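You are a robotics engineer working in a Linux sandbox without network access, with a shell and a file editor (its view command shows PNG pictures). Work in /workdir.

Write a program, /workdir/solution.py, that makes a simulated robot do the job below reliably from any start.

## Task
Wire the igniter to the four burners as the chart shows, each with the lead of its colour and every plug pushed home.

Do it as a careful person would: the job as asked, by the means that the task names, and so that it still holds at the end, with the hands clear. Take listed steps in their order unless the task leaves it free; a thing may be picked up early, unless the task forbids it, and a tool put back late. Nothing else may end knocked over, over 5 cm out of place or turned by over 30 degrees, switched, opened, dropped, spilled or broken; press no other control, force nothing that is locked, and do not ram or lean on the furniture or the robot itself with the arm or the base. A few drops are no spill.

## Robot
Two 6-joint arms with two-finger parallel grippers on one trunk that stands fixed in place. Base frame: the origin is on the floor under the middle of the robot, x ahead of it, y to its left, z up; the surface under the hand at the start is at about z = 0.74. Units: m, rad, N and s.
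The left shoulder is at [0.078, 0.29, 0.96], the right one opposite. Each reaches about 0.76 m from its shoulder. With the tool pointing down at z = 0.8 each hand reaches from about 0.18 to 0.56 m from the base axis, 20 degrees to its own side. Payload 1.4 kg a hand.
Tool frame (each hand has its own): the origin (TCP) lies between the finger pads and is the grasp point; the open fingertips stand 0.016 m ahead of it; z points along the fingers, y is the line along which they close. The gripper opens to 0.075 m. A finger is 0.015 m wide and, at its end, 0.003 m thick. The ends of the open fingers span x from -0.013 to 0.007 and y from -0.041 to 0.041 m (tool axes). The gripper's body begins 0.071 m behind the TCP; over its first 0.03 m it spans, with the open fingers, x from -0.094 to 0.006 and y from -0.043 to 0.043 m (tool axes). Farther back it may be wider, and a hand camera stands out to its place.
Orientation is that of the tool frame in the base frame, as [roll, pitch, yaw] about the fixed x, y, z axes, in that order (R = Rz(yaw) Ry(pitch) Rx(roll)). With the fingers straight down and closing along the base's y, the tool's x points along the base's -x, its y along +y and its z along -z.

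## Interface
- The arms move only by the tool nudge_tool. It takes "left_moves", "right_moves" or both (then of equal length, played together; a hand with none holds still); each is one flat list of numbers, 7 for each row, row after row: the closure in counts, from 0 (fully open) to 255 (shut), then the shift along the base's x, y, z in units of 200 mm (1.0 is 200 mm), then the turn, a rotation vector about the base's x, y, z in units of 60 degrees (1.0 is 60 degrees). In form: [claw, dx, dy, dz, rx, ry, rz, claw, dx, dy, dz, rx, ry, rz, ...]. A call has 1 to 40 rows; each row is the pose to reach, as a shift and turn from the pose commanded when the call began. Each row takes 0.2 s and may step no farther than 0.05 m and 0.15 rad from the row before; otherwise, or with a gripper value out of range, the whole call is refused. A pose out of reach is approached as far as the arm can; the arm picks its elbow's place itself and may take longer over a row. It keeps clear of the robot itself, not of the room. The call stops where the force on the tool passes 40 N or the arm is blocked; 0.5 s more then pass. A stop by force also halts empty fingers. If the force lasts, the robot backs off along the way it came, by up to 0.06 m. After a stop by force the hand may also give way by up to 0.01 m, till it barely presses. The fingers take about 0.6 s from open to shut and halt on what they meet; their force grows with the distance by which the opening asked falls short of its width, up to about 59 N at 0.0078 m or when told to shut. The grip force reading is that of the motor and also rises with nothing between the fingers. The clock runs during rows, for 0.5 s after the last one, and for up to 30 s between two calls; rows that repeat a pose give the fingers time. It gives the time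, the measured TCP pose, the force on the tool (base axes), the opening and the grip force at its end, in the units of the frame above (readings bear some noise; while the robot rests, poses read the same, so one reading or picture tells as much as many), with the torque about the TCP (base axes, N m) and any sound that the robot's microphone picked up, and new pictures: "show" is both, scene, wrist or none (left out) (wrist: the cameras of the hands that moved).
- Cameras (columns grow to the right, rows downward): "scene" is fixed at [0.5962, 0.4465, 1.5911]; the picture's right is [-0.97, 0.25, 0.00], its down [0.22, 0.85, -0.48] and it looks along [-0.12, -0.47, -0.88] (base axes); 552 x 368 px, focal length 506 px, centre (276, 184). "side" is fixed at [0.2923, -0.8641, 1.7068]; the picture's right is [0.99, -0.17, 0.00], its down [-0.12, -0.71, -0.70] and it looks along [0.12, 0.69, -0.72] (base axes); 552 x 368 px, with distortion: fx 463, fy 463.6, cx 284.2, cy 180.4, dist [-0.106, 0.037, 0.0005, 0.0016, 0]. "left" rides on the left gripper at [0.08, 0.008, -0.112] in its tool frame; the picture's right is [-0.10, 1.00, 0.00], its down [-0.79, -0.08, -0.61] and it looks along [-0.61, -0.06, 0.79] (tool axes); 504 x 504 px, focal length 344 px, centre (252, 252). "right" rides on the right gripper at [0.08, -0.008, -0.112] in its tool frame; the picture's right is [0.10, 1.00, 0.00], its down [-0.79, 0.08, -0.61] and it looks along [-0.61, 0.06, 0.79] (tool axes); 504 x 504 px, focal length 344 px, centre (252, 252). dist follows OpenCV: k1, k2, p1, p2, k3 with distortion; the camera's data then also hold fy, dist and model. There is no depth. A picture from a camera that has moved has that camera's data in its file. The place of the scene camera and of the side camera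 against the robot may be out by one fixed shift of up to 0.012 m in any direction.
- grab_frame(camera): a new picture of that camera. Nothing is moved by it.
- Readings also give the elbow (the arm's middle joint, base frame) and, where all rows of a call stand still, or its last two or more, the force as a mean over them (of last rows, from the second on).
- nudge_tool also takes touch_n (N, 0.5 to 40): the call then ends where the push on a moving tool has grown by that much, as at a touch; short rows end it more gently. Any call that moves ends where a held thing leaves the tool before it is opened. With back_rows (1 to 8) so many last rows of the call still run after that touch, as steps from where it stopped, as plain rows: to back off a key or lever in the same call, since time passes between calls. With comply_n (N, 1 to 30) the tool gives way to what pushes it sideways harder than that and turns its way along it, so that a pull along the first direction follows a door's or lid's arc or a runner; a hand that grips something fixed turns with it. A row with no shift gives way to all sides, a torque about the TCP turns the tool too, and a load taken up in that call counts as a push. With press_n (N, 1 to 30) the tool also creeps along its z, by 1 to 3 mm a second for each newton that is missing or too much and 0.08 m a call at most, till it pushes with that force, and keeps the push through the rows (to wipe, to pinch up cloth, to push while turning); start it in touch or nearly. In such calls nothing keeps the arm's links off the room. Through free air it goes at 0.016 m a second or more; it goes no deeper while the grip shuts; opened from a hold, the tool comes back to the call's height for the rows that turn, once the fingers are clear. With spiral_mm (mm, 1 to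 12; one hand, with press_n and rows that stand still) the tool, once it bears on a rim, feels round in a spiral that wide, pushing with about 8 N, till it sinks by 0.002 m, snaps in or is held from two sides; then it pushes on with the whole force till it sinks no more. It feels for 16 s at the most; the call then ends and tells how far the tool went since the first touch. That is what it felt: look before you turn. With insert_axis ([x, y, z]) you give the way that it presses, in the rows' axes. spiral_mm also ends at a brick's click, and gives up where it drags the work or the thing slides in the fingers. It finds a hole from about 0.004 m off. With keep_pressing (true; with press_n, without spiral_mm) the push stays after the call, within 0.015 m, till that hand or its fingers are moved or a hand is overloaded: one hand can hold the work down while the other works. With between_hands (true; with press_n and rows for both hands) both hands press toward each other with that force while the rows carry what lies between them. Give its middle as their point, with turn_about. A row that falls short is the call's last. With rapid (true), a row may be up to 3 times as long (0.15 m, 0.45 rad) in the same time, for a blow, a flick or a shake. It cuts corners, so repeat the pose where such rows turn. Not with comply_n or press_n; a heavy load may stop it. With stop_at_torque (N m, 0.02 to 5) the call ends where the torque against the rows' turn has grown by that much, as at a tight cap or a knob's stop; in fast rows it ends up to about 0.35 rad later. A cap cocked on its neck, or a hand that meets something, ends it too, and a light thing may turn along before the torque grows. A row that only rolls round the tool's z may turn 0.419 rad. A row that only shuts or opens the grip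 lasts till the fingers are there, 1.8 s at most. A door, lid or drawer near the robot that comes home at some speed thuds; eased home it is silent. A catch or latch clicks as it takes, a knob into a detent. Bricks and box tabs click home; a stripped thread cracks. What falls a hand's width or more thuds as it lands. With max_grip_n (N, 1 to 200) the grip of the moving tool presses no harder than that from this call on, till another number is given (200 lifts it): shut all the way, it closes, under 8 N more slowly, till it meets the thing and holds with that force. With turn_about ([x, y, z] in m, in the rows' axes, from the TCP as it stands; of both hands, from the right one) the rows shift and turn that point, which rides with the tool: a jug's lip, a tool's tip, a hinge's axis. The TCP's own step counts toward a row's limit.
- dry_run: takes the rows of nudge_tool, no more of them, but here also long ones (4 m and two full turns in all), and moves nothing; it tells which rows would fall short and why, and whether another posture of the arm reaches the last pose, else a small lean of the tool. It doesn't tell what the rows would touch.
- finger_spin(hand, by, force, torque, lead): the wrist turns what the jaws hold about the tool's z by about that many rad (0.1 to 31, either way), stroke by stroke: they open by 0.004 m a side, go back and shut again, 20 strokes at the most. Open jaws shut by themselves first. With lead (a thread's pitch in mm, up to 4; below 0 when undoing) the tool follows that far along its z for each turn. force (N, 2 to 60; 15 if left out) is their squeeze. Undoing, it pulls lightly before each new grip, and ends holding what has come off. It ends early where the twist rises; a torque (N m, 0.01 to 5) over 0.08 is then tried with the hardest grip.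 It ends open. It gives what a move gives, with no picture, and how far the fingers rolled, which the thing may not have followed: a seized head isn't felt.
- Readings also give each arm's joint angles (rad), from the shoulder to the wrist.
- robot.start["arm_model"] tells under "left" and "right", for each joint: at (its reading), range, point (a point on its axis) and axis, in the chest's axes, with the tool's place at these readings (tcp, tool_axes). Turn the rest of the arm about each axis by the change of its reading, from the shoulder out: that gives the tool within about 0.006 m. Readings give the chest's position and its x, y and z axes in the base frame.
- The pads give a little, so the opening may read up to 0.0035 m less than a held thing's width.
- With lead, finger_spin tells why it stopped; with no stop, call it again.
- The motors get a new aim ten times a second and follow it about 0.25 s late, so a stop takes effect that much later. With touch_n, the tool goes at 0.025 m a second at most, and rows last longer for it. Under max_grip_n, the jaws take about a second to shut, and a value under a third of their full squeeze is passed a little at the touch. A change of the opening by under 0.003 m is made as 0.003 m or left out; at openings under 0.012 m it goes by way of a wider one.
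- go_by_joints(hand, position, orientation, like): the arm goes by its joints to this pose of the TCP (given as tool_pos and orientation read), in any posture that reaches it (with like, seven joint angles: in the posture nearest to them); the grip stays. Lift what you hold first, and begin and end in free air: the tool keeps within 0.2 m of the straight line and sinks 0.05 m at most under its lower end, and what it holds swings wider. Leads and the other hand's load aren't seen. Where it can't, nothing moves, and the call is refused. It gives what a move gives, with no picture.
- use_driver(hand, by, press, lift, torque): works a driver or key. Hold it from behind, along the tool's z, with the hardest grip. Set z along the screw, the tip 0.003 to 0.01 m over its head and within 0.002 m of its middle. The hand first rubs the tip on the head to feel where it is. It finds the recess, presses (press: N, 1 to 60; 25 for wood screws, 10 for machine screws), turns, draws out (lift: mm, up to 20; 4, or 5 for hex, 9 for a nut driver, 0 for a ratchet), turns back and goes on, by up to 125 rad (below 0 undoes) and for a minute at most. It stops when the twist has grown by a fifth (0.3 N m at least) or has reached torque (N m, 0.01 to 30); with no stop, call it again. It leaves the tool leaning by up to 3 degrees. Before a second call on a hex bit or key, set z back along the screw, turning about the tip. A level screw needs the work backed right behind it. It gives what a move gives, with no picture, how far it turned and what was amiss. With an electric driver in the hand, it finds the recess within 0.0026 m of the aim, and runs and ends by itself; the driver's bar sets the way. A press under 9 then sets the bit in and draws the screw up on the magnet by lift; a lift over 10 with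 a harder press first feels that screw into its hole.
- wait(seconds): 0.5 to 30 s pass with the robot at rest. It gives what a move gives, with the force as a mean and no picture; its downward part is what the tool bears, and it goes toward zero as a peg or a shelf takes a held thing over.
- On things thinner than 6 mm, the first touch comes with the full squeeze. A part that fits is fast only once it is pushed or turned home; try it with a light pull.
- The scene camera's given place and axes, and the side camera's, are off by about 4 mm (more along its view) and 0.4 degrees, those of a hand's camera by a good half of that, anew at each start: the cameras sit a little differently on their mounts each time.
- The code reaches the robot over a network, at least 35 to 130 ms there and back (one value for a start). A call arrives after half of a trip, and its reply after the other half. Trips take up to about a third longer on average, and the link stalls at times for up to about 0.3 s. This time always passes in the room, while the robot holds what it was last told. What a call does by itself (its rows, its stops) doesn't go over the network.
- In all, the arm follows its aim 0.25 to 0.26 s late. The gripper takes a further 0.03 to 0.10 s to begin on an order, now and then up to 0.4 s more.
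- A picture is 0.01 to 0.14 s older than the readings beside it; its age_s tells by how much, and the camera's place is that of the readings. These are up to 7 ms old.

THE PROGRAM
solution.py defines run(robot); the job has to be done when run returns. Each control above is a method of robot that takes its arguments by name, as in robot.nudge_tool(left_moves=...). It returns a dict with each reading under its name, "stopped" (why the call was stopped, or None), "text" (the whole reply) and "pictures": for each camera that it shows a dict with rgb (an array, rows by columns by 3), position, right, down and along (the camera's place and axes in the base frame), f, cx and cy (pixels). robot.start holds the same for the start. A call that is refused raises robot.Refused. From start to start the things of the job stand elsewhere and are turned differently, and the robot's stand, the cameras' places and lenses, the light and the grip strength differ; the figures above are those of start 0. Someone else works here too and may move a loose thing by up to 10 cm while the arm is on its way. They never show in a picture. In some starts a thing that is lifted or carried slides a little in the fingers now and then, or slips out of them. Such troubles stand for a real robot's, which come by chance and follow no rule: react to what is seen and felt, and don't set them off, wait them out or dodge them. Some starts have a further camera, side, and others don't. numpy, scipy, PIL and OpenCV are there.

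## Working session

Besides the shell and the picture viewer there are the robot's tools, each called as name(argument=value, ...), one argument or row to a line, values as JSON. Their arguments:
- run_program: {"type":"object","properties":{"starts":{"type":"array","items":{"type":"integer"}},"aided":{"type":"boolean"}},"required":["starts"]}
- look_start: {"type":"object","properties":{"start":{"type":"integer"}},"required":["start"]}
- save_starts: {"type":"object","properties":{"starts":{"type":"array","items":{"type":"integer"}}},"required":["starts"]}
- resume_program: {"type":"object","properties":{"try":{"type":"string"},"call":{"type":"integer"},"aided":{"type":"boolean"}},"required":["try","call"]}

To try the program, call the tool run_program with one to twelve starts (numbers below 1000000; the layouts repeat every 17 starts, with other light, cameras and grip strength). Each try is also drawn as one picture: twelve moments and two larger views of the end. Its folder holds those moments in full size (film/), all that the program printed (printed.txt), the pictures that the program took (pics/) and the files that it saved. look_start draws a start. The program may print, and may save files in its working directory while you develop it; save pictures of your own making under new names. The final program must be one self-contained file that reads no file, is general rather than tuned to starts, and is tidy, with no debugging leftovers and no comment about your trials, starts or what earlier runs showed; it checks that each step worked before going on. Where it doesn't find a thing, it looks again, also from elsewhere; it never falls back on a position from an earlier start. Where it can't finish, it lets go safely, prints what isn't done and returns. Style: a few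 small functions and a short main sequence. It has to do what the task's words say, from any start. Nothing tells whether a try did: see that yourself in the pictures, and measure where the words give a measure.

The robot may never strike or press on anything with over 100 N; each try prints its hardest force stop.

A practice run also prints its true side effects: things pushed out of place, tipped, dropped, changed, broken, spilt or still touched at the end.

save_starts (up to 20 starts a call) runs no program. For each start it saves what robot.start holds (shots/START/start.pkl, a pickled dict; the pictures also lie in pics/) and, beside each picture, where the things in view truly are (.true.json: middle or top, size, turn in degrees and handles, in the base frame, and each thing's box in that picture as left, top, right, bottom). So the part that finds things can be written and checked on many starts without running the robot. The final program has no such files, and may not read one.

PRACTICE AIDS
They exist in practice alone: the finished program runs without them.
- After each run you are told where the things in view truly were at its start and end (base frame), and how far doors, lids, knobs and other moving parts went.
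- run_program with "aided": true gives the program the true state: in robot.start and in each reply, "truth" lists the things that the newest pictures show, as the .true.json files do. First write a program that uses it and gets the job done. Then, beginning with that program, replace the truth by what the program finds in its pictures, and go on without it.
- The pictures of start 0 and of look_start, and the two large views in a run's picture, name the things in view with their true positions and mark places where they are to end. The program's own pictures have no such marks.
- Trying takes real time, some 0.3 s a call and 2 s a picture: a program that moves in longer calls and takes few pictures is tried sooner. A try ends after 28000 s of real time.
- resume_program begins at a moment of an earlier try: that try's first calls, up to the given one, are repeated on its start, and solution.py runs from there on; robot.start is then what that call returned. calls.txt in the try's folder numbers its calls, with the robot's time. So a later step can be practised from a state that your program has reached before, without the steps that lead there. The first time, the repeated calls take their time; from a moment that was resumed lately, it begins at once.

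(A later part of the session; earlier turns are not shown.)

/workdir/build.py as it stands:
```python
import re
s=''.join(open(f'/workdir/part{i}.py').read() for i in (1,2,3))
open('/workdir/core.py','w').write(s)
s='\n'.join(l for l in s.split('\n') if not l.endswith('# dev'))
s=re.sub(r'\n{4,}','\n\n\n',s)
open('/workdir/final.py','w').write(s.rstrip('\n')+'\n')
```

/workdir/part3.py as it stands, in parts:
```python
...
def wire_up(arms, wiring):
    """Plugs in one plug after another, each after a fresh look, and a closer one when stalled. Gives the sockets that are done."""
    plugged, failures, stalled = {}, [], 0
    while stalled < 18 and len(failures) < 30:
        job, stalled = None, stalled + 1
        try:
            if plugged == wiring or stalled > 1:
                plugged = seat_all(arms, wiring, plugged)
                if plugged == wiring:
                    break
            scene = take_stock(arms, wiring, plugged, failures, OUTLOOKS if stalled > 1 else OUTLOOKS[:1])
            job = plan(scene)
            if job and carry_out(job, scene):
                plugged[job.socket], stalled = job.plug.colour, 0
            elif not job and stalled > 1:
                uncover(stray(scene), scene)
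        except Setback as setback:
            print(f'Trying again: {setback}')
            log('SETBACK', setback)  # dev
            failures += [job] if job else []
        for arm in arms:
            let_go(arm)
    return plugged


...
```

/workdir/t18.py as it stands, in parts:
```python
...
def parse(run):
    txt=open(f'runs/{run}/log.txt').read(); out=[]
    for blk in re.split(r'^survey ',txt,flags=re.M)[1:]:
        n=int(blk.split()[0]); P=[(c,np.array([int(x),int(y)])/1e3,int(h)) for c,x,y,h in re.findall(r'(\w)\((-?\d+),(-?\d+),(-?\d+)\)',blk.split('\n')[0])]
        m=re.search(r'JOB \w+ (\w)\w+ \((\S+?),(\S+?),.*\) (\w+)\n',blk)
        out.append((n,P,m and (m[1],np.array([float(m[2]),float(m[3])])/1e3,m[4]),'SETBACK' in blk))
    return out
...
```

run_program(
  starts=[306,307,308,309,311,312,313,317,319,322],
  aided=true,
)

```text
start 306: the program ran to its end; ended at 1218 s after 455 calls; force stops 1, the hardest at 40 N; side effects: none; picture: runs/040_start306/film.png
truly, at the start (base frame, m): red ignition lead middle [0.377, 0.01, 0.743]; red lead plug middle [0.379, 0.207, 0.746], turned 2.0 degrees; red lead plug middle [0.391, -0.186, 0.746], turned -178.0 degrees; yellow ignition lead middle [0.337, -0.075, 0.743]; yellow lead plug middle [0.296, 0.117, 0.746], turned 14.0 degrees; yellow lead plug middle [0.394, -0.264, 0.746], turned -166.0 degrees; blue ignition lead middle [0.322, 0.09, 0.744]; blue lead plug middle [0.333, 0.287, 0.746], turned -2.0 degrees; blue lead plug middle [0.292, -0.103, 0.747], turned 156.0 degrees; white ignition lead middle [0.431, 0.039, 0.743]; white lead plug middle [0.45, 0.235, 0.746], turned -3.0 degrees; white lead plug middle [0.428, -0.158, 0.746], turned 177.0 degrees
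truly, at the end (base frame, m): red ignition lead middle [0.364, 0.085, 0.758]; red lead plug middle [0.467, 0.118, 0.776], turned -90.0 degrees; red lead plug middle [0.467, 0.06, 0.776], turned -90.0 degrees; yellow ignition lead middle [0.371, -0.076, 0.773]; yellow lead plug middle [0.467, 0.02, 0.776], turned -90.0 degrees; yellow lead plug middle [0.466, -0.185, 0.776], turned -92.0 degrees; blue ignition lead middle [0.375, 0.081, 0.754]; blue lead plug middle [0.466, 0.186, 0.775], turned -90.0 degrees; blue lead plug middle [0.467, -0.02, 0.776], turned -90.0 degrees; white ignition lead middle [0.379, -0.053, 0.766]; white lead plug middle [0.467, -0.06, 0.776], turned -90.0 degrees; white lead plug middle [0.467, -0.118, 0.776], turned 90.0 degrees
Trying again: stopped in row 2 (right hand): the force on the tool passed its limit at 40 N (the readings are from after the stop); the commanded pose is now the measured one
SABOTAGE 0 yellow 3 5
Trying again: fake
Trying again: the fingers did not close on the plug alone
Trying again: the plug does not go home

start 307: the program ran to its end; ended at 863 s after 313 calls; force stops 0; side effects: none; picture: runs/040_start307/film.png
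truly, at the start (base frame, m): red ignition lead middle [0.43, 0.0, 0.743]; red lead plug middle [0.45, 0.196, 0.746], turned -6.0 degrees; red lead plug middle [0.435, -0.196, 0.746], turned -180.0 degrees; yellow ignition lead middle [0.323, 0.024, 0.743]; yellow lead plug middle [0.329, 0.221, 0.746], turned 1.0 degrees; yellow lead plug middle [0.333, -0.172, 0.746], turned -180.0 degrees; blue ignition lead middle [0.411, 0.083, 0.743]; blue lead plug middle [0.449, 0.277, 0.746], turned -9.0 degrees; blue lead plug middle [0.389, -0.112, 0.746], turned 171.0 degrees; white ignition lead middle [0.475, 0.05, 0.743]; white lead plug middle [0.49, 0.246, 0.746], turned -2.0 degrees; white lead plug middle [0.475, -0.147, 0.746], turned 178.0 degrees
truly, at the end (base frame, m): red ignition lead middle [0.414, 0.077, 0.758]; red lead plug middle [0.517, 0.118, 0.776], turned -90.0 degrees; red lead plug middle [0.517, 0.06, 0.776], turned -90.0 degrees; yellow ignition lead middle [0.423, -0.082, 0.76]; yellow lead plug middle [0.517, 0.02, 0.776], turned -90.0 degrees; yellow lead plug middle [0.517, -0.186, 0.776], turned -90.0 degrees; blue ignition lead middle [0.423, 0.077, 0.761]; blue lead plug middle [0.517, 0.186, 0.776], turned -90.0 degrees; blue lead plug middle [0.517, -0.02, 0.776], turned -90.0 degrees; white ignition lead middle [0.424, -0.056, 0.758]; white lead plug middle [0.517, -0.06, 0.776], turned -90.0 degrees; white lead plug middle [0.517, -0.118, 0.776], turned -90.0 degrees
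SABOTAGE 1 white 5 5
Trying again: a pose is out of reach

start 308: the program ran to its end; ended at 994 s after 383 calls; force stops 0; side effects: none; picture: runs/040_start308/film.png
truly, at the start (base frame, m): red ignition lead middle [0.502, 0.01, 0.743]; red lead plug middle [0.492, 0.207, 0.746], turned 6.0 degrees; red lead plug middle [0.527, -0.185, 0.746], turned -171.0 degrees; yellow ignition lead middle [0.358, 0.187, 0.743]; yellow lead plug middle [0.368, 0.384, 0.746], turned -1.0 degrees; yellow lead plug middle [0.364, -0.01, 0.746], turned 179.0 degrees; blue ignition lead middle [0.406, 0.129, 0.743]; blue lead plug middle [0.411, 0.325, 0.746], turned 1.0 degrees; blue lead plug middle [0.417, -0.068, 0.746], turned -179.0 degrees; white ignition lead middle [0.468, 0.168, 0.743]; white lead plug middle [0.468, 0.365, 0.746], turned 3.0 degrees; white lead plug middle [0.485, -0.028, 0.746], turned -177.0 degrees
truly, at the end (base frame, m): red ignition lead middle [0.414, 0.178, 0.757]; red lead plug middle [0.517, 0.218, 0.776], turned -90.0 degrees; red lead plug middle [0.517, 0.16, 0.776], turned -90.0 degrees; yellow ignition lead middle [0.423, 0.016, 0.759]; yellow lead plug middle [0.517, 0.12, 0.776], turned -90.0 degrees; yellow lead plug middle [0.517, -0.086, 0.776], turned -90.0 degrees; blue ignition lead middle [0.424, 0.182, 0.757]; blue lead plug middle [0.517, 0.286, 0.776], turned -90.0 degrees; blue lead plug middle [0.517, 0.08, 0.776], turned -90.0 degrees; white ignition lead middle [0.414, 0.027, 0.764]; white lead plug middle [0.517, 0.04, 0.776], turned -90.0 degrees; white lead plug middle [0.517, -0.018, 0.775], turned 90.0 degrees
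SABOTAGE 0 yellow 7 6
Trying again: fake

start 309: the program ran to its end; ended at 754 s after 284 calls; force stops 0; side effects: none; picture: runs/040_start309/film.png
truly, at the start (base frame, m): red ignition lead middle [0.36, -0.118, 0.743]; red lead plug middle [0.372, 0.078, 0.746], turned -1.0 degrees; red lead plug middle [0.364, -0.315, 0.746], turned 179.0 degrees; yellow ignition lead middle [0.265, -0.106, 0.743]; yellow lead plug middle [0.265, 0.09, 0.746], turned 2.0 degrees; yellow lead plug middle [0.28, -0.303, 0.746], turned -178.0 degrees; blue ignition lead middle [0.442, 0.052, 0.743]; blue lead plug middle [0.451, 0.247, 0.746], turned -2.0 degrees; blue lead plug middle [0.45, -0.144, 0.746], turned 174.0 degrees; white ignition lead middle [0.43, -0.127, 0.744]; white lead plug middle [0.447, 0.067, 0.747], turned 3.0 degrees; white lead plug middle [0.431, -0.323, 0.746], turned -177.0 degrees; wiring chart middle [0.723, -0.083, 0.873], turned -93.0 degrees
truly, at the end (base frame, m): red ignition lead middle [0.364, 0.027, 0.755]; red lead plug middle [0.467, 0.068, 0.776], turned -90.0 degrees; red lead plug middle [0.467, 0.01, 0.776], turned -90.0 degrees; yellow ignition lead middle [0.372, -0.132, 0.762]; yellow lead plug middle [0.467, -0.03, 0.776], turned -90.0 degrees; yellow lead plug middle [0.467, -0.236, 0.776], turned -91.0 degrees; blue ignition lead middle [0.375, 0.031, 0.758]; blue lead plug middle [0.467, 0.136, 0.775], turned 161.0 degrees; blue lead plug middle [0.467, -0.07, 0.776], turned -89.0 degrees; white ignition lead middle [0.364, -0.139, 0.757]; white lead plug middle [0.467, -0.11, 0.776], turned -90.0 degrees; white lead plug middle [0.467, -0.168, 0.776], turned -90.0 degrees
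SABOTAGE unrecorded white 6
Trying again: fake

start 311: the program ran to its end; ended at 798 s after 302 calls; force stops 0; side effects: none; picture: runs/040_start311/film.png
truly, at the start (base frame, m): red ignition lead middle [0.383, 0.019, 0.746]; red lead plug middle [0.329, 0.208, 0.746], turned 100.0 degrees; red lead plug middle [0.461, -0.163, 0.746], turned 129.0 degrees; yellow ignition lead middle [0.302, -0.036, 0.743]; yellow lead plug middle [0.308, 0.161, 0.746], turned 1.0 degrees; yellow lead plug middle [0.312, -0.233, 0.746], turned -179.0 degrees; blue ignition lead middle [0.341, 0.062, 0.743]; blue lead plug middle [0.416, 0.239, 0.746], turned -26.0 degrees; blue lead plug middle [0.331, -0.129, 0.746], turned -175.0 degrees; white ignition lead middle [0.438, -0.109, 0.743]; white lead plug middle [0.446, 0.087, 0.746], turned 11.0 degrees; white lead plug middle [0.418, -0.305, 0.746], turned 175.0 degrees
truly, at the end (base frame, m): red ignition lead middle [0.369, 0.016, 0.761]; red lead plug middle [0.467, 0.068, 0.776], turned -83.0 degrees; red lead plug middle [0.466, 0.009, 0.776], turned -117.0 degrees; yellow ignition lead middle [0.373, -0.133, 0.761]; yellow lead plug middle [0.467, -0.03, 0.776], turned -90.0 degrees; yellow lead plug middle [0.467, -0.236, 0.776], turned -90.0 degrees; blue ignition lead middle [0.372, 0.034, 0.763]; blue lead plug middle [0.467, 0.136, 0.776], turned -90.0 degrees; blue lead plug middle [0.467, -0.07, 0.776], turned -90.0 degrees; white ignition lead middle [0.389, -0.095, 0.756]; white lead plug middle [0.467, -0.11, 0.776], turned -90.0 degrees; white lead plug middle [0.467, -0.168, 0.776], turned -90.0 degrees
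SABOTAGE 3 blue 4 5
Trying again: fake

start 312: the program ran to its end; ended at 761 s after 288 calls; force stops 0; side effects: none; picture: runs/040_start312/film.png
truly, at the start (base frame, m): red ignition lead middle [0.419, 0.069, 0.744]; red lead plug middle [0.427, 0.26, 0.746], turned -11.0 degrees; red lead plug middle [0.463, -0.12, 0.746], turned -170.0 degrees; yellow ignition lead middle [0.282, 0.02, 0.743]; yellow lead plug middle [0.311, 0.214, 0.746], turned -6.0 degrees; yellow lead plug middle [0.268, -0.177, 0.746], turned 174.0 degrees; blue ignition lead middle [0.33, -0.112, 0.743]; blue lead plug middle [0.346, 0.084, 0.746], turned -2.0 degrees; blue lead plug middle [0.329, -0.309, 0.746], turned 178.0 degrees; white ignition lead middle [0.419, 0.002, 0.743]; white lead plug middle [0.455, 0.193, 0.746], turned 2.0 degrees; white lead plug middle [0.411, -0.191, 0.746], turned -172.0 degrees
truly, at the end (base frame, m): red ignition lead middle [0.366, 0.022, 0.758]; red lead plug middle [0.467, 0.068, 0.776], turned -90.0 degrees; red lead plug middle [0.466, 0.01, 0.776], turned -89.0 degrees; yellow ignition lead middle [0.373, -0.132, 0.762]; yellow lead plug middle [0.467, -0.03, 0.776], turned -90.0 degrees; yellow lead plug middle [0.467, -0.236, 0.775], turned -90.0 degrees; blue ignition lead middle [0.373, 0.03, 0.762]; blue lead plug middle [0.466, 0.136, 0.775], turned -90.0 degrees; blue lead plug middle [0.467, -0.07, 0.776], turned -90.0 degrees; white ignition lead middle [0.383, -0.092, 0.761]; white lead plug middle [0.467, -0.11, 0.776], turned -90.0 degrees; white lead plug middle [0.467, -0.168, 0.776], turned 7.0 degrees
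SABOTAGE unrecorded red 1
Trying again: fake

start 313: the program ran to its end; ended at 857 s after 319 calls; force stops 0; side effects: none; picture: runs/040_start313/film.png
truly, at the start (base frame, m): red ignition lead middle [0.422, -0.153, 0.744]; red lead plug middle [0.38, 0.04, 0.747], turned 9.0 degrees; red lead plug middle [0.46, -0.344, 0.746], turned 175.0 degrees; yellow ignition lead middle [0.388, -0.209, 0.743]; yellow lead plug middle [0.444, -0.02, 0.746], turned -12.0 degrees; yellow lead plug middle [0.346, -0.402, 0.746], turned 169.0 degrees; blue ignition lead middle [0.353, -0.184, 0.743]; blue lead plug middle [0.333, 0.01, 0.746], turned 4.0 degrees; blue lead plug middle [0.407, -0.372, 0.746], turned -167.0 degrees; white ignition lead middle [0.37, -0.092, 0.744]; white lead plug middle [0.402, 0.103, 0.746], turned -6.0 degrees; white lead plug middle [0.356, -0.288, 0.748], turned 176.0 degrees
truly, at the end (base frame, m): red ignition lead middle [0.384, -0.061, 0.76]; red lead plug middle [0.467, 0.018, 0.776], turned -89.0 degrees; red lead plug middle [0.467, -0.04, 0.776], turned -90.0 degrees; yellow ignition lead middle [0.387, -0.158, 0.764]; yellow lead plug middle [0.467, -0.08, 0.775], turned -90.0 degrees; yellow lead plug middle [0.466, -0.285, 0.776], turned -94.0 degrees; blue ignition lead middle [0.394, -0.053, 0.768]; blue lead plug middle [0.467, 0.085, 0.776], turned -88.0 degrees; blue lead plug middle [0.467, -0.12, 0.776], turned -89.0 degrees; white ignition lead middle [0.387, -0.137, 0.761]; white lead plug middle [0.466, -0.16, 0.776], turned -91.0 degrees; white lead plug middle [0.467, -0.218, 0.776], turned 3.0 degrees
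SABOTAGE 3 yellow 7 6
Trying again: fake

start 317: the program ran to its end; ended at 4693 s after 1855 calls; force stops 3, the hardest at 40 N; side effects: none; picture: runs/040_start317/film.png
truly, at the start (base frame, m): red ignition lead middle [0.377, 0.1, 0.743]; red lead plug middle [0.385, 0.297, 0.746], turned 0.0 degrees; red lead plug middle [0.385, -0.097, 0.746], turned 180.0 degrees; yellow ignition lead middle [0.281, 0.032, 0.743]; yellow lead plug middle [0.305, 0.227, 0.746], turned -5.0 degrees; yellow lead plug middle [0.272, -0.165, 0.746], turned 175.0 degrees; blue ignition lead middle [0.442, -0.014, 0.743]; blue lead plug middle [0.448, 0.182, 0.746], turned 2.0 degrees; blue lead plug middle [0.465, -0.208, 0.746], turned -173.0 degrees; white ignition lead middle [0.41, 0.114, 0.743]; white lead plug middle [0.437, 0.308, 0.746], turned -10.0 degrees; white lead plug middle [0.416, -0.081, 0.746], turned 180.0 degrees
truly, at the end (base frame, m): red ignition lead middle [0.364, 0.18, 0.758]; red lead plug middle [0.466, 0.218, 0.776], turned -90.0 degrees; red lead plug middle [0.466, 0.16, 0.776], turned -90.0 degrees; yellow ignition lead middle [0.39, 0.026, 0.767]; yellow lead plug middle [0.466, 0.12, 0.776], turned -89.0 degrees; yellow lead plug middle [0.467, -0.086, 0.776], turned -90.0 degrees; blue ignition lead middle [0.395, 0.148, 0.758]; blue lead plug middle [0.466, 0.285, 0.776], turned -88.0 degrees; blue lead plug middle [0.466, 0.08, 0.775], turned -89.0 degrees; white ignition lead middle [0.385, 0.033, 0.758]; white lead plug middle [0.467, -0.018, 0.776], turned 90.0 degrees; white lead plug middle [0.466, 0.04, 0.776], turned -89.0 degrees
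SABOTAGE 3 white 6 3
Trying again: fake
Trying again: the plug is no longer there
Trying again: the plug is not in the fingers
Trying again: the fingers did not close on the plug alone
Trying again: stopped in row 4 (left hand): the force on the tool passed its limit at 40 N (the readings are from after the stop); the commanded pose is now the measured one
Trying again: the plug is not in the fingers
Trying again: the plug is no longer there
Trying again: the fingers did not close on the cable alone
Trying again: the fingers did not close on the cable alone
Trying again: the fingers did not close on the plug alone
Trying again: the fingers did not close on the cable alone
Trying again: a pose is out of reach
Trying again: stopped in row 5 (right hand): the force on the tool passed its limit at 40 N (the readings are from after the stop); the commanded pose is now the measured one
Trying again: the plug is not in the fingers
Trying again: the plug does not go home

start 319: the program ran to its end; ended at 1168 s after 426 calls; force stops 0; side effects: none; picture: runs/040_start319/film.png
truly, at the start (base frame, m): red ignition lead middle [0.425, 0.072, 0.745]; red lead plug middle [0.37, 0.261, 0.747], turned 25.0 degrees; red lead plug middle [0.464, -0.122, 0.746], turned -177.0 degrees; yellow ignition lead middle [0.344, -0.001, 0.743]; yellow lead plug middle [0.341, 0.196, 0.746], turned 3.0 degrees; yellow lead plug middle [0.363, -0.197, 0.746], turned -177.0 degrees; blue ignition lead middle [0.41, 0.133, 0.743]; blue lead plug middle [0.445, 0.327, 0.746], turned -6.0 degrees; blue lead plug middle [0.393, -0.062, 0.746], turned 172.0 degrees; white ignition lead middle [0.456, -0.016, 0.743]; white lead plug middle [0.495, 0.178, 0.746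], turned -10.0 degrees; white lead plug middle [0.419, -0.21, 0.746], turned 164.0 degrees
truly, at the end (base frame, m): red ignition lead middle [0.421, 0.113, 0.76]; red lead plug middle [0.516, 0.168, 0.775], turned 158.0 degrees; red lead plug middle [0.517, 0.11, 0.776], turned -90.0 degrees; yellow ignition lead middle [0.423, -0.032, 0.76]; yellow lead plug middle [0.517, 0.07, 0.776], turned -90.0 degrees; yellow lead plug middle [0.517, -0.136, 0.776], turned -91.0 degrees; blue ignition lead middle [0.423, 0.13, 0.758]; blue lead plug middle [0.517, 0.236, 0.776], turned -90.0 degrees; blue lead plug middle [0.516, 0.03, 0.776], turned -89.0 degrees; white ignition lead middle [0.426, -0.013, 0.759]; white lead plug middle [0.517, -0.01, 0.776], turned -91.0 degrees; white lead plug middle [0.517, -0.068, 0.776], turned 72.0 degrees
SABOTAGE 3 white 6 5
Trying again: fake
Trying again: the plug is no longer there
Trying again: the plug is no longer there

start 322: the program ran to its end; ended at 1001 s after 373 calls; force stops 0; side effects: none; picture: runs/040_start322/film.png
truly, at the start (base frame, m): red ignition lead middle [0.418, 0.004, 0.744]; red lead plug middle [0.411, 0.201, 0.747], turned 6.0 degrees; red lead plug middle [0.434, -0.192, 0.746], turned -179.0 degrees; yellow ignition lead middle [0.438, 0.112, 0.744]; yellow lead plug middle [0.419, 0.306, 0.746], turned 10.0 degrees; yellow lead plug middle [0.494, -0.074, 0.746], turned -160.0 degrees; blue ignition lead middle [0.386, 0.038, 0.743]; blue lead plug middle [0.395, 0.235, 0.746], turned 0.0 degrees; blue lead plug middle [0.393, -0.159, 0.746], turned 180.0 degrees; white ignition lead middle [0.453, -0.072, 0.743]; white lead plug middle [0.488, 0.115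, 0.746], turned -19.0 degrees; white lead plug middle [0.479, -0.263, 0.746], turned -174.0 degrees
truly, at the end (base frame, m): red ignition lead middle [0.427, 0.05, 0.759]; red lead plug middle [0.517, 0.118, 0.776], turned -89.0 degrees; red lead plug middle [0.517, 0.06, 0.776], turned -90.0 degrees; yellow ignition lead middle [0.423, -0.077, 0.763]; yellow lead plug middle [0.517, -0.186, 0.775], turned 90.0 degrees; yellow lead plug middle [0.517, 0.02, 0.776], turned -89.0 degrees; blue ignition lead middle [0.423, 0.082, 0.759]; blue lead plug middle [0.516, 0.186, 0.776], turned -90.0 degrees; blue lead plug middle [0.517, -0.02, 0.776], turned -90.0 degrees; white ignition lead middle [0.428, -0.059, 0.757]; white lead plug middle [0.517, -0.06, 0.776], turned -90.0 degrees; white lead plug middle [0.517, -0.118, 0.776], turned -90.0 degrees
SABOTAGE 0 yellow 7 5
Trying again: fake
```

```bash
cd /workdir && cp old/v036/final.py solution.py && grep -hE "^JOB|SETBACK|UNCOVER|PULL|REVISED|REVOKED|PRESS|COVERED|SABOT|END|^survey|pop" runs/040_start317/log.txt | sed 's/ p-*[0-9]* r-*[0-9]*)/)/g; s/\.[0-9]\([,|]\)/\1/g' | cut -c1-135 | head -110
```

```text
survey 37 b(-16,-308,-87) 0.76 b(-31,81,91) 0.69 r(-94,198,90) 0.81 r(-92,-198,-90) 0.74 w(-42,210,77) 0.85 w(-63,-182,-91) 0.82 y(-175
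JOB right blue (-15,-308,-27|y-87) (35, 0, 12) 4
survey 66 b(-31,94,1) 0.93 r(-94,198,90) 0.81 r(-93,-198,-90) 0.72 w(-41,210,77) 0.80 w(-64,-183,-89) 0.73 y(-174,127,85) 0.85 y(-206,-
JOB left white (-41,210,-30|y77) (41, -10, 0) 5
survey 94 b(-71,63,49) 0.77 r(-94,198,90) 0.79 r(-93,-197,-90) 0.61 w(-80,-178,-90) 0.51 y(-174,127,85) 0.88 y(-206,-267,-94) 0.81 
JOB left white (-80,-178,-29|y-90) (35, 0, 0) 6
SABOTAGE 3 white 6 3
SETBACK fake
survey 129 b(-56,62,34) 1.00 r(-94,196,89) 0.82 r(-105,-195,-94) 0.72 w(-68,-20,106) 0.39 y(-174,127,85) 0.83 y(-206,-267,-94) 0.84 
JOB right white (-67,-19,-29|y106) (35, -10, 0) 6
SETBACK the plug is no longer there
survey 155 b(-59,62,41) 0.89 r(-94,197,90) 0.89 r(-105,-195,-95) 0.72 w(-69,-13,104) 0.42 y(-174,128,85) 0.87 y(-206,-267,-94) 0.79 
JOB left red (-93,196,-29|y90) (41, 0, 0) 1
survey 184 b(-74,42,31) 1.03 r(-103,-167,-93) 0.67 w(-47,-28,-61) 0.31 y(-174,127,84) 0.89 y(-206,-267,-94) 0.78 
JOB left blue (-73,42,-29|y31) (41, 0, 0) 0
survey 212 r(-103,-172,-77) 0.76 w(-53,-21,-116) 0.71 y(-174,126,85) 0.84 y(-206,-267,-94) 0.79 
JOB left red (-102,-172,-30|y-77) (41, 0, 0) 2
survey 240 w(-53,-21,-115) 0.75 y(-174,126,85) 0.88 y(-206,-267,-94) 0.80 
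JOB left yellow (-206,-266,-29|y-94) (41, 0, 0) 7
survey 268 w(-53,-21,-117) 0.63 y(-182,122,91) 0.83 
JOB right yellow (-182,121,-29|y91) (41, 0, 0) 3
survey 298 w(-70,-32,-122) 0.74 
JOB left white (-70,-32,-27|y-122) (35, 18, 12) 6
COVERED
UNCOVER 317 white (-70,-32,-27|y-122) [([467, 41, 776], -91, 90), ([406, 67, 751], 63, 68)]
  PULL left (-102,2,-33|y-35) (-149,34,-33|y-35) (10, 0, 0) 0.11
PRESS 3 0.0119 [-0.1 -0.2 -0.6  4.3  3.3 -0.2]
survey 359 w(-71,-34,-133) 0.69 
JOB left white (-70,-34,-29|y-133) (10, 0, 0) None
  [366] t=1007.1 heard: pop
REVISED [0, 1, 2, 3, 4, 5, 7] {0, 1, 2, 3, 4, 7}
survey 393 w(-35,-109,-12) 1.02 w(-89,-74,-75) 0.33 
JOB left white (-34,-108,-26|y-12) (41, 0, 0) 6
survey 427 w(-106,-177,-73) 0.81 w(-87,-67,-78) 0.89 
JOB left white (-86,-66,-28|y-78) (41, 10, 0) 5
SETBACK the plug is not in the fingers
survey 480 w(-123,-146,-71) 0.90 w(-77,-107,-101) 0.80 
JOB left white (-77,-107,-28|y-101) (41, 0, 12) 5
SETBACK the fingers did not close on the plug alone
survey 514 w(-124,-144,-74) 0.79 w(-64,-100,-76) 0.76 
JOB left white (-123,-143,-28|y-74) (41, 0, 0) 6
  [535] t=1424.5 heard: pop | stopped in row 12 (left hand): the force on the tool passed its limit at 40 N (the readings are from afte
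  push 14 4.3 snappop
  [536] t=1426.0 heard: pop | stopped in row 4 (left hand): the force on the tool passed its limit at 40 N (the readings are from after
SETBACK stopped in row 4 (left hand): the force on the tool passed its limit at 40 N (the readings are from after the stop); the comman
PRESS 6 0.0119 [  0.8  -2.3  -1.2 -20.7   2.4   4.9]
PRESS 6 0.0 [  2.5  -3.3   4.8 -11.1 -13.1  -8.5]
PRESS 6 0.011 [ 0.3 -1.2  0.2 -9.1 -0.1 -2.4]
REVISED [0, 1, 2, 3, 4, 7] {0, 1, 2, 3, 4, 6}
survey 588 w(-30,11,-16) 0.28 y(-32,-28,118) 0.90 
JOB left white (-29,10,-30|y-16) (41, -10, 0) 5
COVERED
UNCOVER 608 white (-29,10,-30|y-16) [([464, -20, 769], -90, 101), ([447, 106, 751], -99, 69)]
  PULL right (-118,-49,-33|y22) (-210,-94,-33|y22) (10, 0, 0) 0.57
PRESS 3 0.0119 [-1.1  0.5 -0.4 -0.9 -0.4  1.4]
  push 20 -0.4 snappoppop
survey 651 w(-37,9,-30) 0.50 y(-28,-27,94) 0.64 
UNCOVER 651 yellow (-27,-27,-31|y94) [([467, 120, 776], -90, 91), ([447, 72, 749], 27, 103)]
  PULL right (-134,-41,-33|y80) (-155,-157,-33|y80) (10, 0, 0) 0.51
PRESS 3 0.0119 [-0.2 -0.1 -0.7 -0.1 -0.4  0. ]
  push 20 1.6 snappoppop
PRESS 6 0.0167 [ 0.1 -0.6  0.  -0.7 -6.9 -1.2]
PRESS 6 0.0167 [-0.3  0.1 -0.6 -2.2 -5.9 -2.5]
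PRESS 6 0.0167 [-0.8  0.7 -0.6  0.8 -3.9  4.2]
survey 717 w(-43,8,-29) 0.34 y(-41,-38,119) 0.75 
JOB left white (-43,7,-30|y-29) (41, -18, 12) 5
COVERED
UNCOVER 736 white (-43,7,-30|y-29) [([461, -18, 777], -87, 87), ([435, 108, 751], -117, 66)]
  PULL left (-86,-2,-33|y66) (-108,-52,-33|y66) (10, 0, 0) 0.33
survey 768 w(-42,-21,-50) 0.99 y(-42,-42,119) 0.69 
JOB right yellow (-42,-42,-26|y119) (10, 25, 180) None
PRESS 3 0.0119 [-0.9  0.6 -1.1 -2.5 -2.3  2.1]
  push 20 0.3 snappoppop
survey 812 w(-41,-12,-56) 1.05 y(-128,-84,-84) 0.63 
JOB left yellow (-127,-84,-30|y-84) (41, 0, 0) 7
SETBACK the plug is not in the fingers
REVISED [0, 1, 2, 3, 4, 6] {0, 1, 2, 3, 4}
survey 875 w(-46,-19,-59) 1.05 w(-70,-127,-77) 0.86 y(-158,-89,-100) 0.86 
JOB left yellow (-158,-88,-27|y-100) (35, 0, 0) 7
survey 903 w(-46,-21,-61) 1.02 w(-71,-122,-92) 0.80 
JOB left white (-71,-121,-30|y-92) (35, 10, 0) 6
SETBACK the plug is no longer there
survey 932 w(-48,-19,-63) 1.09 w(-69,-128,-80) 0.91 
JOB left white (-68,-128,-31|y-80) (41, 0, 0) 6
survey 961 w(-45,-23,-48) 0.86 
survey 983 w(-49,-18,-49) 1.07 
JOB left white (-49,-18,-28|y-49) (41, 0, 12) 5
COVERED
UNCOVER 1002 white (-49,-18,-28|y-49) [([467, -18, 777], 90, 88), ([431, 81, 749], -139, 90)]
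  PULL left (-90,-9,-33|y48) (-127,-51,-33|y48) (10, 0, 0) 0.36
PRESS 3 0.0119 [-1.1 -0.6  1.2 -0.5  1.4 -0.7]
PRESS 4 0.0121 [ 0.2 -0.2  0.6  0.6 -2.2 -1.7]
survey 1056 w(-34,-26,-33) 0.97 
UNCOVER 1056 white (-33,-25,-31|y-33) [([467, -18, 777], 90, 88), ([442, 73, 749], -126, 90)]
  PULL right (-122,-97,-33|y21) (-210,-141,-33|y21) (10, 0, 0) 0.76
SETBACK the fingers did not close on the cable alone
survey 1087 w(-34,-26,-33) 0.93 
UNCOVER 1087 white (-33,-25,-32|y-33) [([467, -18, 776], 89, 89), ([442, 72, 749], -128, 90)]
  PULL right (-158,-73,-33|y93) (-150,-216,-33|y93) (10, 0, 0) 0.79
SETBACK the fingers did not close on the cable alone
survey 1118 w(-54,-19,-45) 1.17 
JOB left white (-54,-19,-28|y-45) (41, 0, 0) 5
COVERED
UNCOVER 1137 white (-54,-19,-28|y-45) [([467, -18, 776], 89, 89), ([424, 82, 749], -134, 90)]
  PULL left (-90,-9,-33|y40) (-132,-45,-33|y40) (10, 0, 0) 0.31
PRESS 3 0.0119 [ 1.5  0.1 -0.1 -4.3  0.6  1.1]
survey 1180 w(-46,-7,1) 0.67 
JOB right white (-45,-7,-30|y1) (41, 18, 0) 5
SETBACK the fingers did not close on the plug alone
PRESS 4 0.0119 [ 0.8  0.  -0.6 -0.2 -2.2 -0.3]
```

```bash
cd /workdir && python - <<'E'
p=open('part3.py').read()
a='''    """Plugs in one plug after another, each after a fresh look, and a closer one when stalled. Gives the sockets that are done."""
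    plugged, failures, stalled = {}, [], 0
    while stalled < 18 and len(failures) < 30:
        job, stalled = None, stalled + 1
'''
b='''    """Plugs in one plug after another, each after a fresh look, a closer one when stalled. Gives the sockets that are done."""
    plugged, failures, stalled, rounds = {}, [], 0, 0
    while stalled < 18 and rounds < 70:
        job, stalled, rounds = None, stalled + 1, rounds + 1
'''
assert p.count(a)==1
open('part3.py','w').write(p.replace(a,b))
E
python build.py && cp final.py solution.py && python -m py_compile solution.py && grep -nE "\blog\(|\bshow\(|REC|desc\(|truth|# dev|open\(|pickle|imwrite|free_cable" solution.py; python - <<'E'
import ast,re,collections,builtins,symtable
src=open('/workdir/solution.py').read()
t=ast.parse(src)
names=collections.Counter(re.findall(r'[A-Za-z_]\w*',src))
for n in ast.walk(t):
    if isinstance(n,(ast.FunctionDef,ast.ClassDef)) and names[n.name]<2: print('unused def',n.name)
    if isinstance(n,ast.Name) and isinstance(n.ctx,ast.Store) and names[n.id]<2: print('unused',n.id,n.lineno)
g={}; exec(src,g)
def walk(s):
    for x in s.get_symbols():
        if x.is_global() and x.is_referenced() and x.get_name() not in g and not hasattr(builtins,x.get_name()): print('undefined',x.get_name(),s.get_name())
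    for c in s.get_children(): walk(c)
walk(symtable.symtable(src,'s','exec'))
print(len(src.split('\n')), max(len(l) for l in src.split('\n')), '\n\n\n\n' in src)
E
diff old/v036/final.py solution.py | grep -c '^[<>]'; grep -n -A16 "^def uncover" solution.py; mkdir -p old/v041 && cp part*.py final.py old/v041/
```

```text
unused def run
undefined box top
undefined i top
undefined sign top
1145 148 False
123
1005:def uncover(plug, scene):
1006-    """Draws a plug out from under other cables, by a near and free stretch of its own."""
1007-    def trouble(grip):
1008-        failed = sum(same(plug._replace(pose=grip), job.plug, .025) for job in scene.failures)
1009-        return distance(grip, plug.pose) - .2 * leeway(scene.views, plug.colour, grip) + .05 * failed
1010-
1011-    for grip, style, arm in product(sorted(cable_grips(scene.views, plug), key=trouble), PULLING, scene.arms):
1012-        end = grip @ frame(-X * np.clip(distance(grip, plug.pose) + .01, .055, .18))
1013-        end[0, 3] = np.clip(end[0, 3], -.21, -.08)
1014-        if all(fits(pose, style, obstacles(scene.plugged)) and arm.reaches(*approach(pose, style)) for pose in (grip, end)):
1015-            try:
1016-                return pull_cable(arm, plug, grip, end[:3, 3] - grip[:3, 3], style)
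1017-            except Setback:
1018-                scene.failures.append(Job(arm, plug._replace(pose=grip), style, None))
1019-                raise
1020-    raise Setback('no part of its cable is free')
1021-
```

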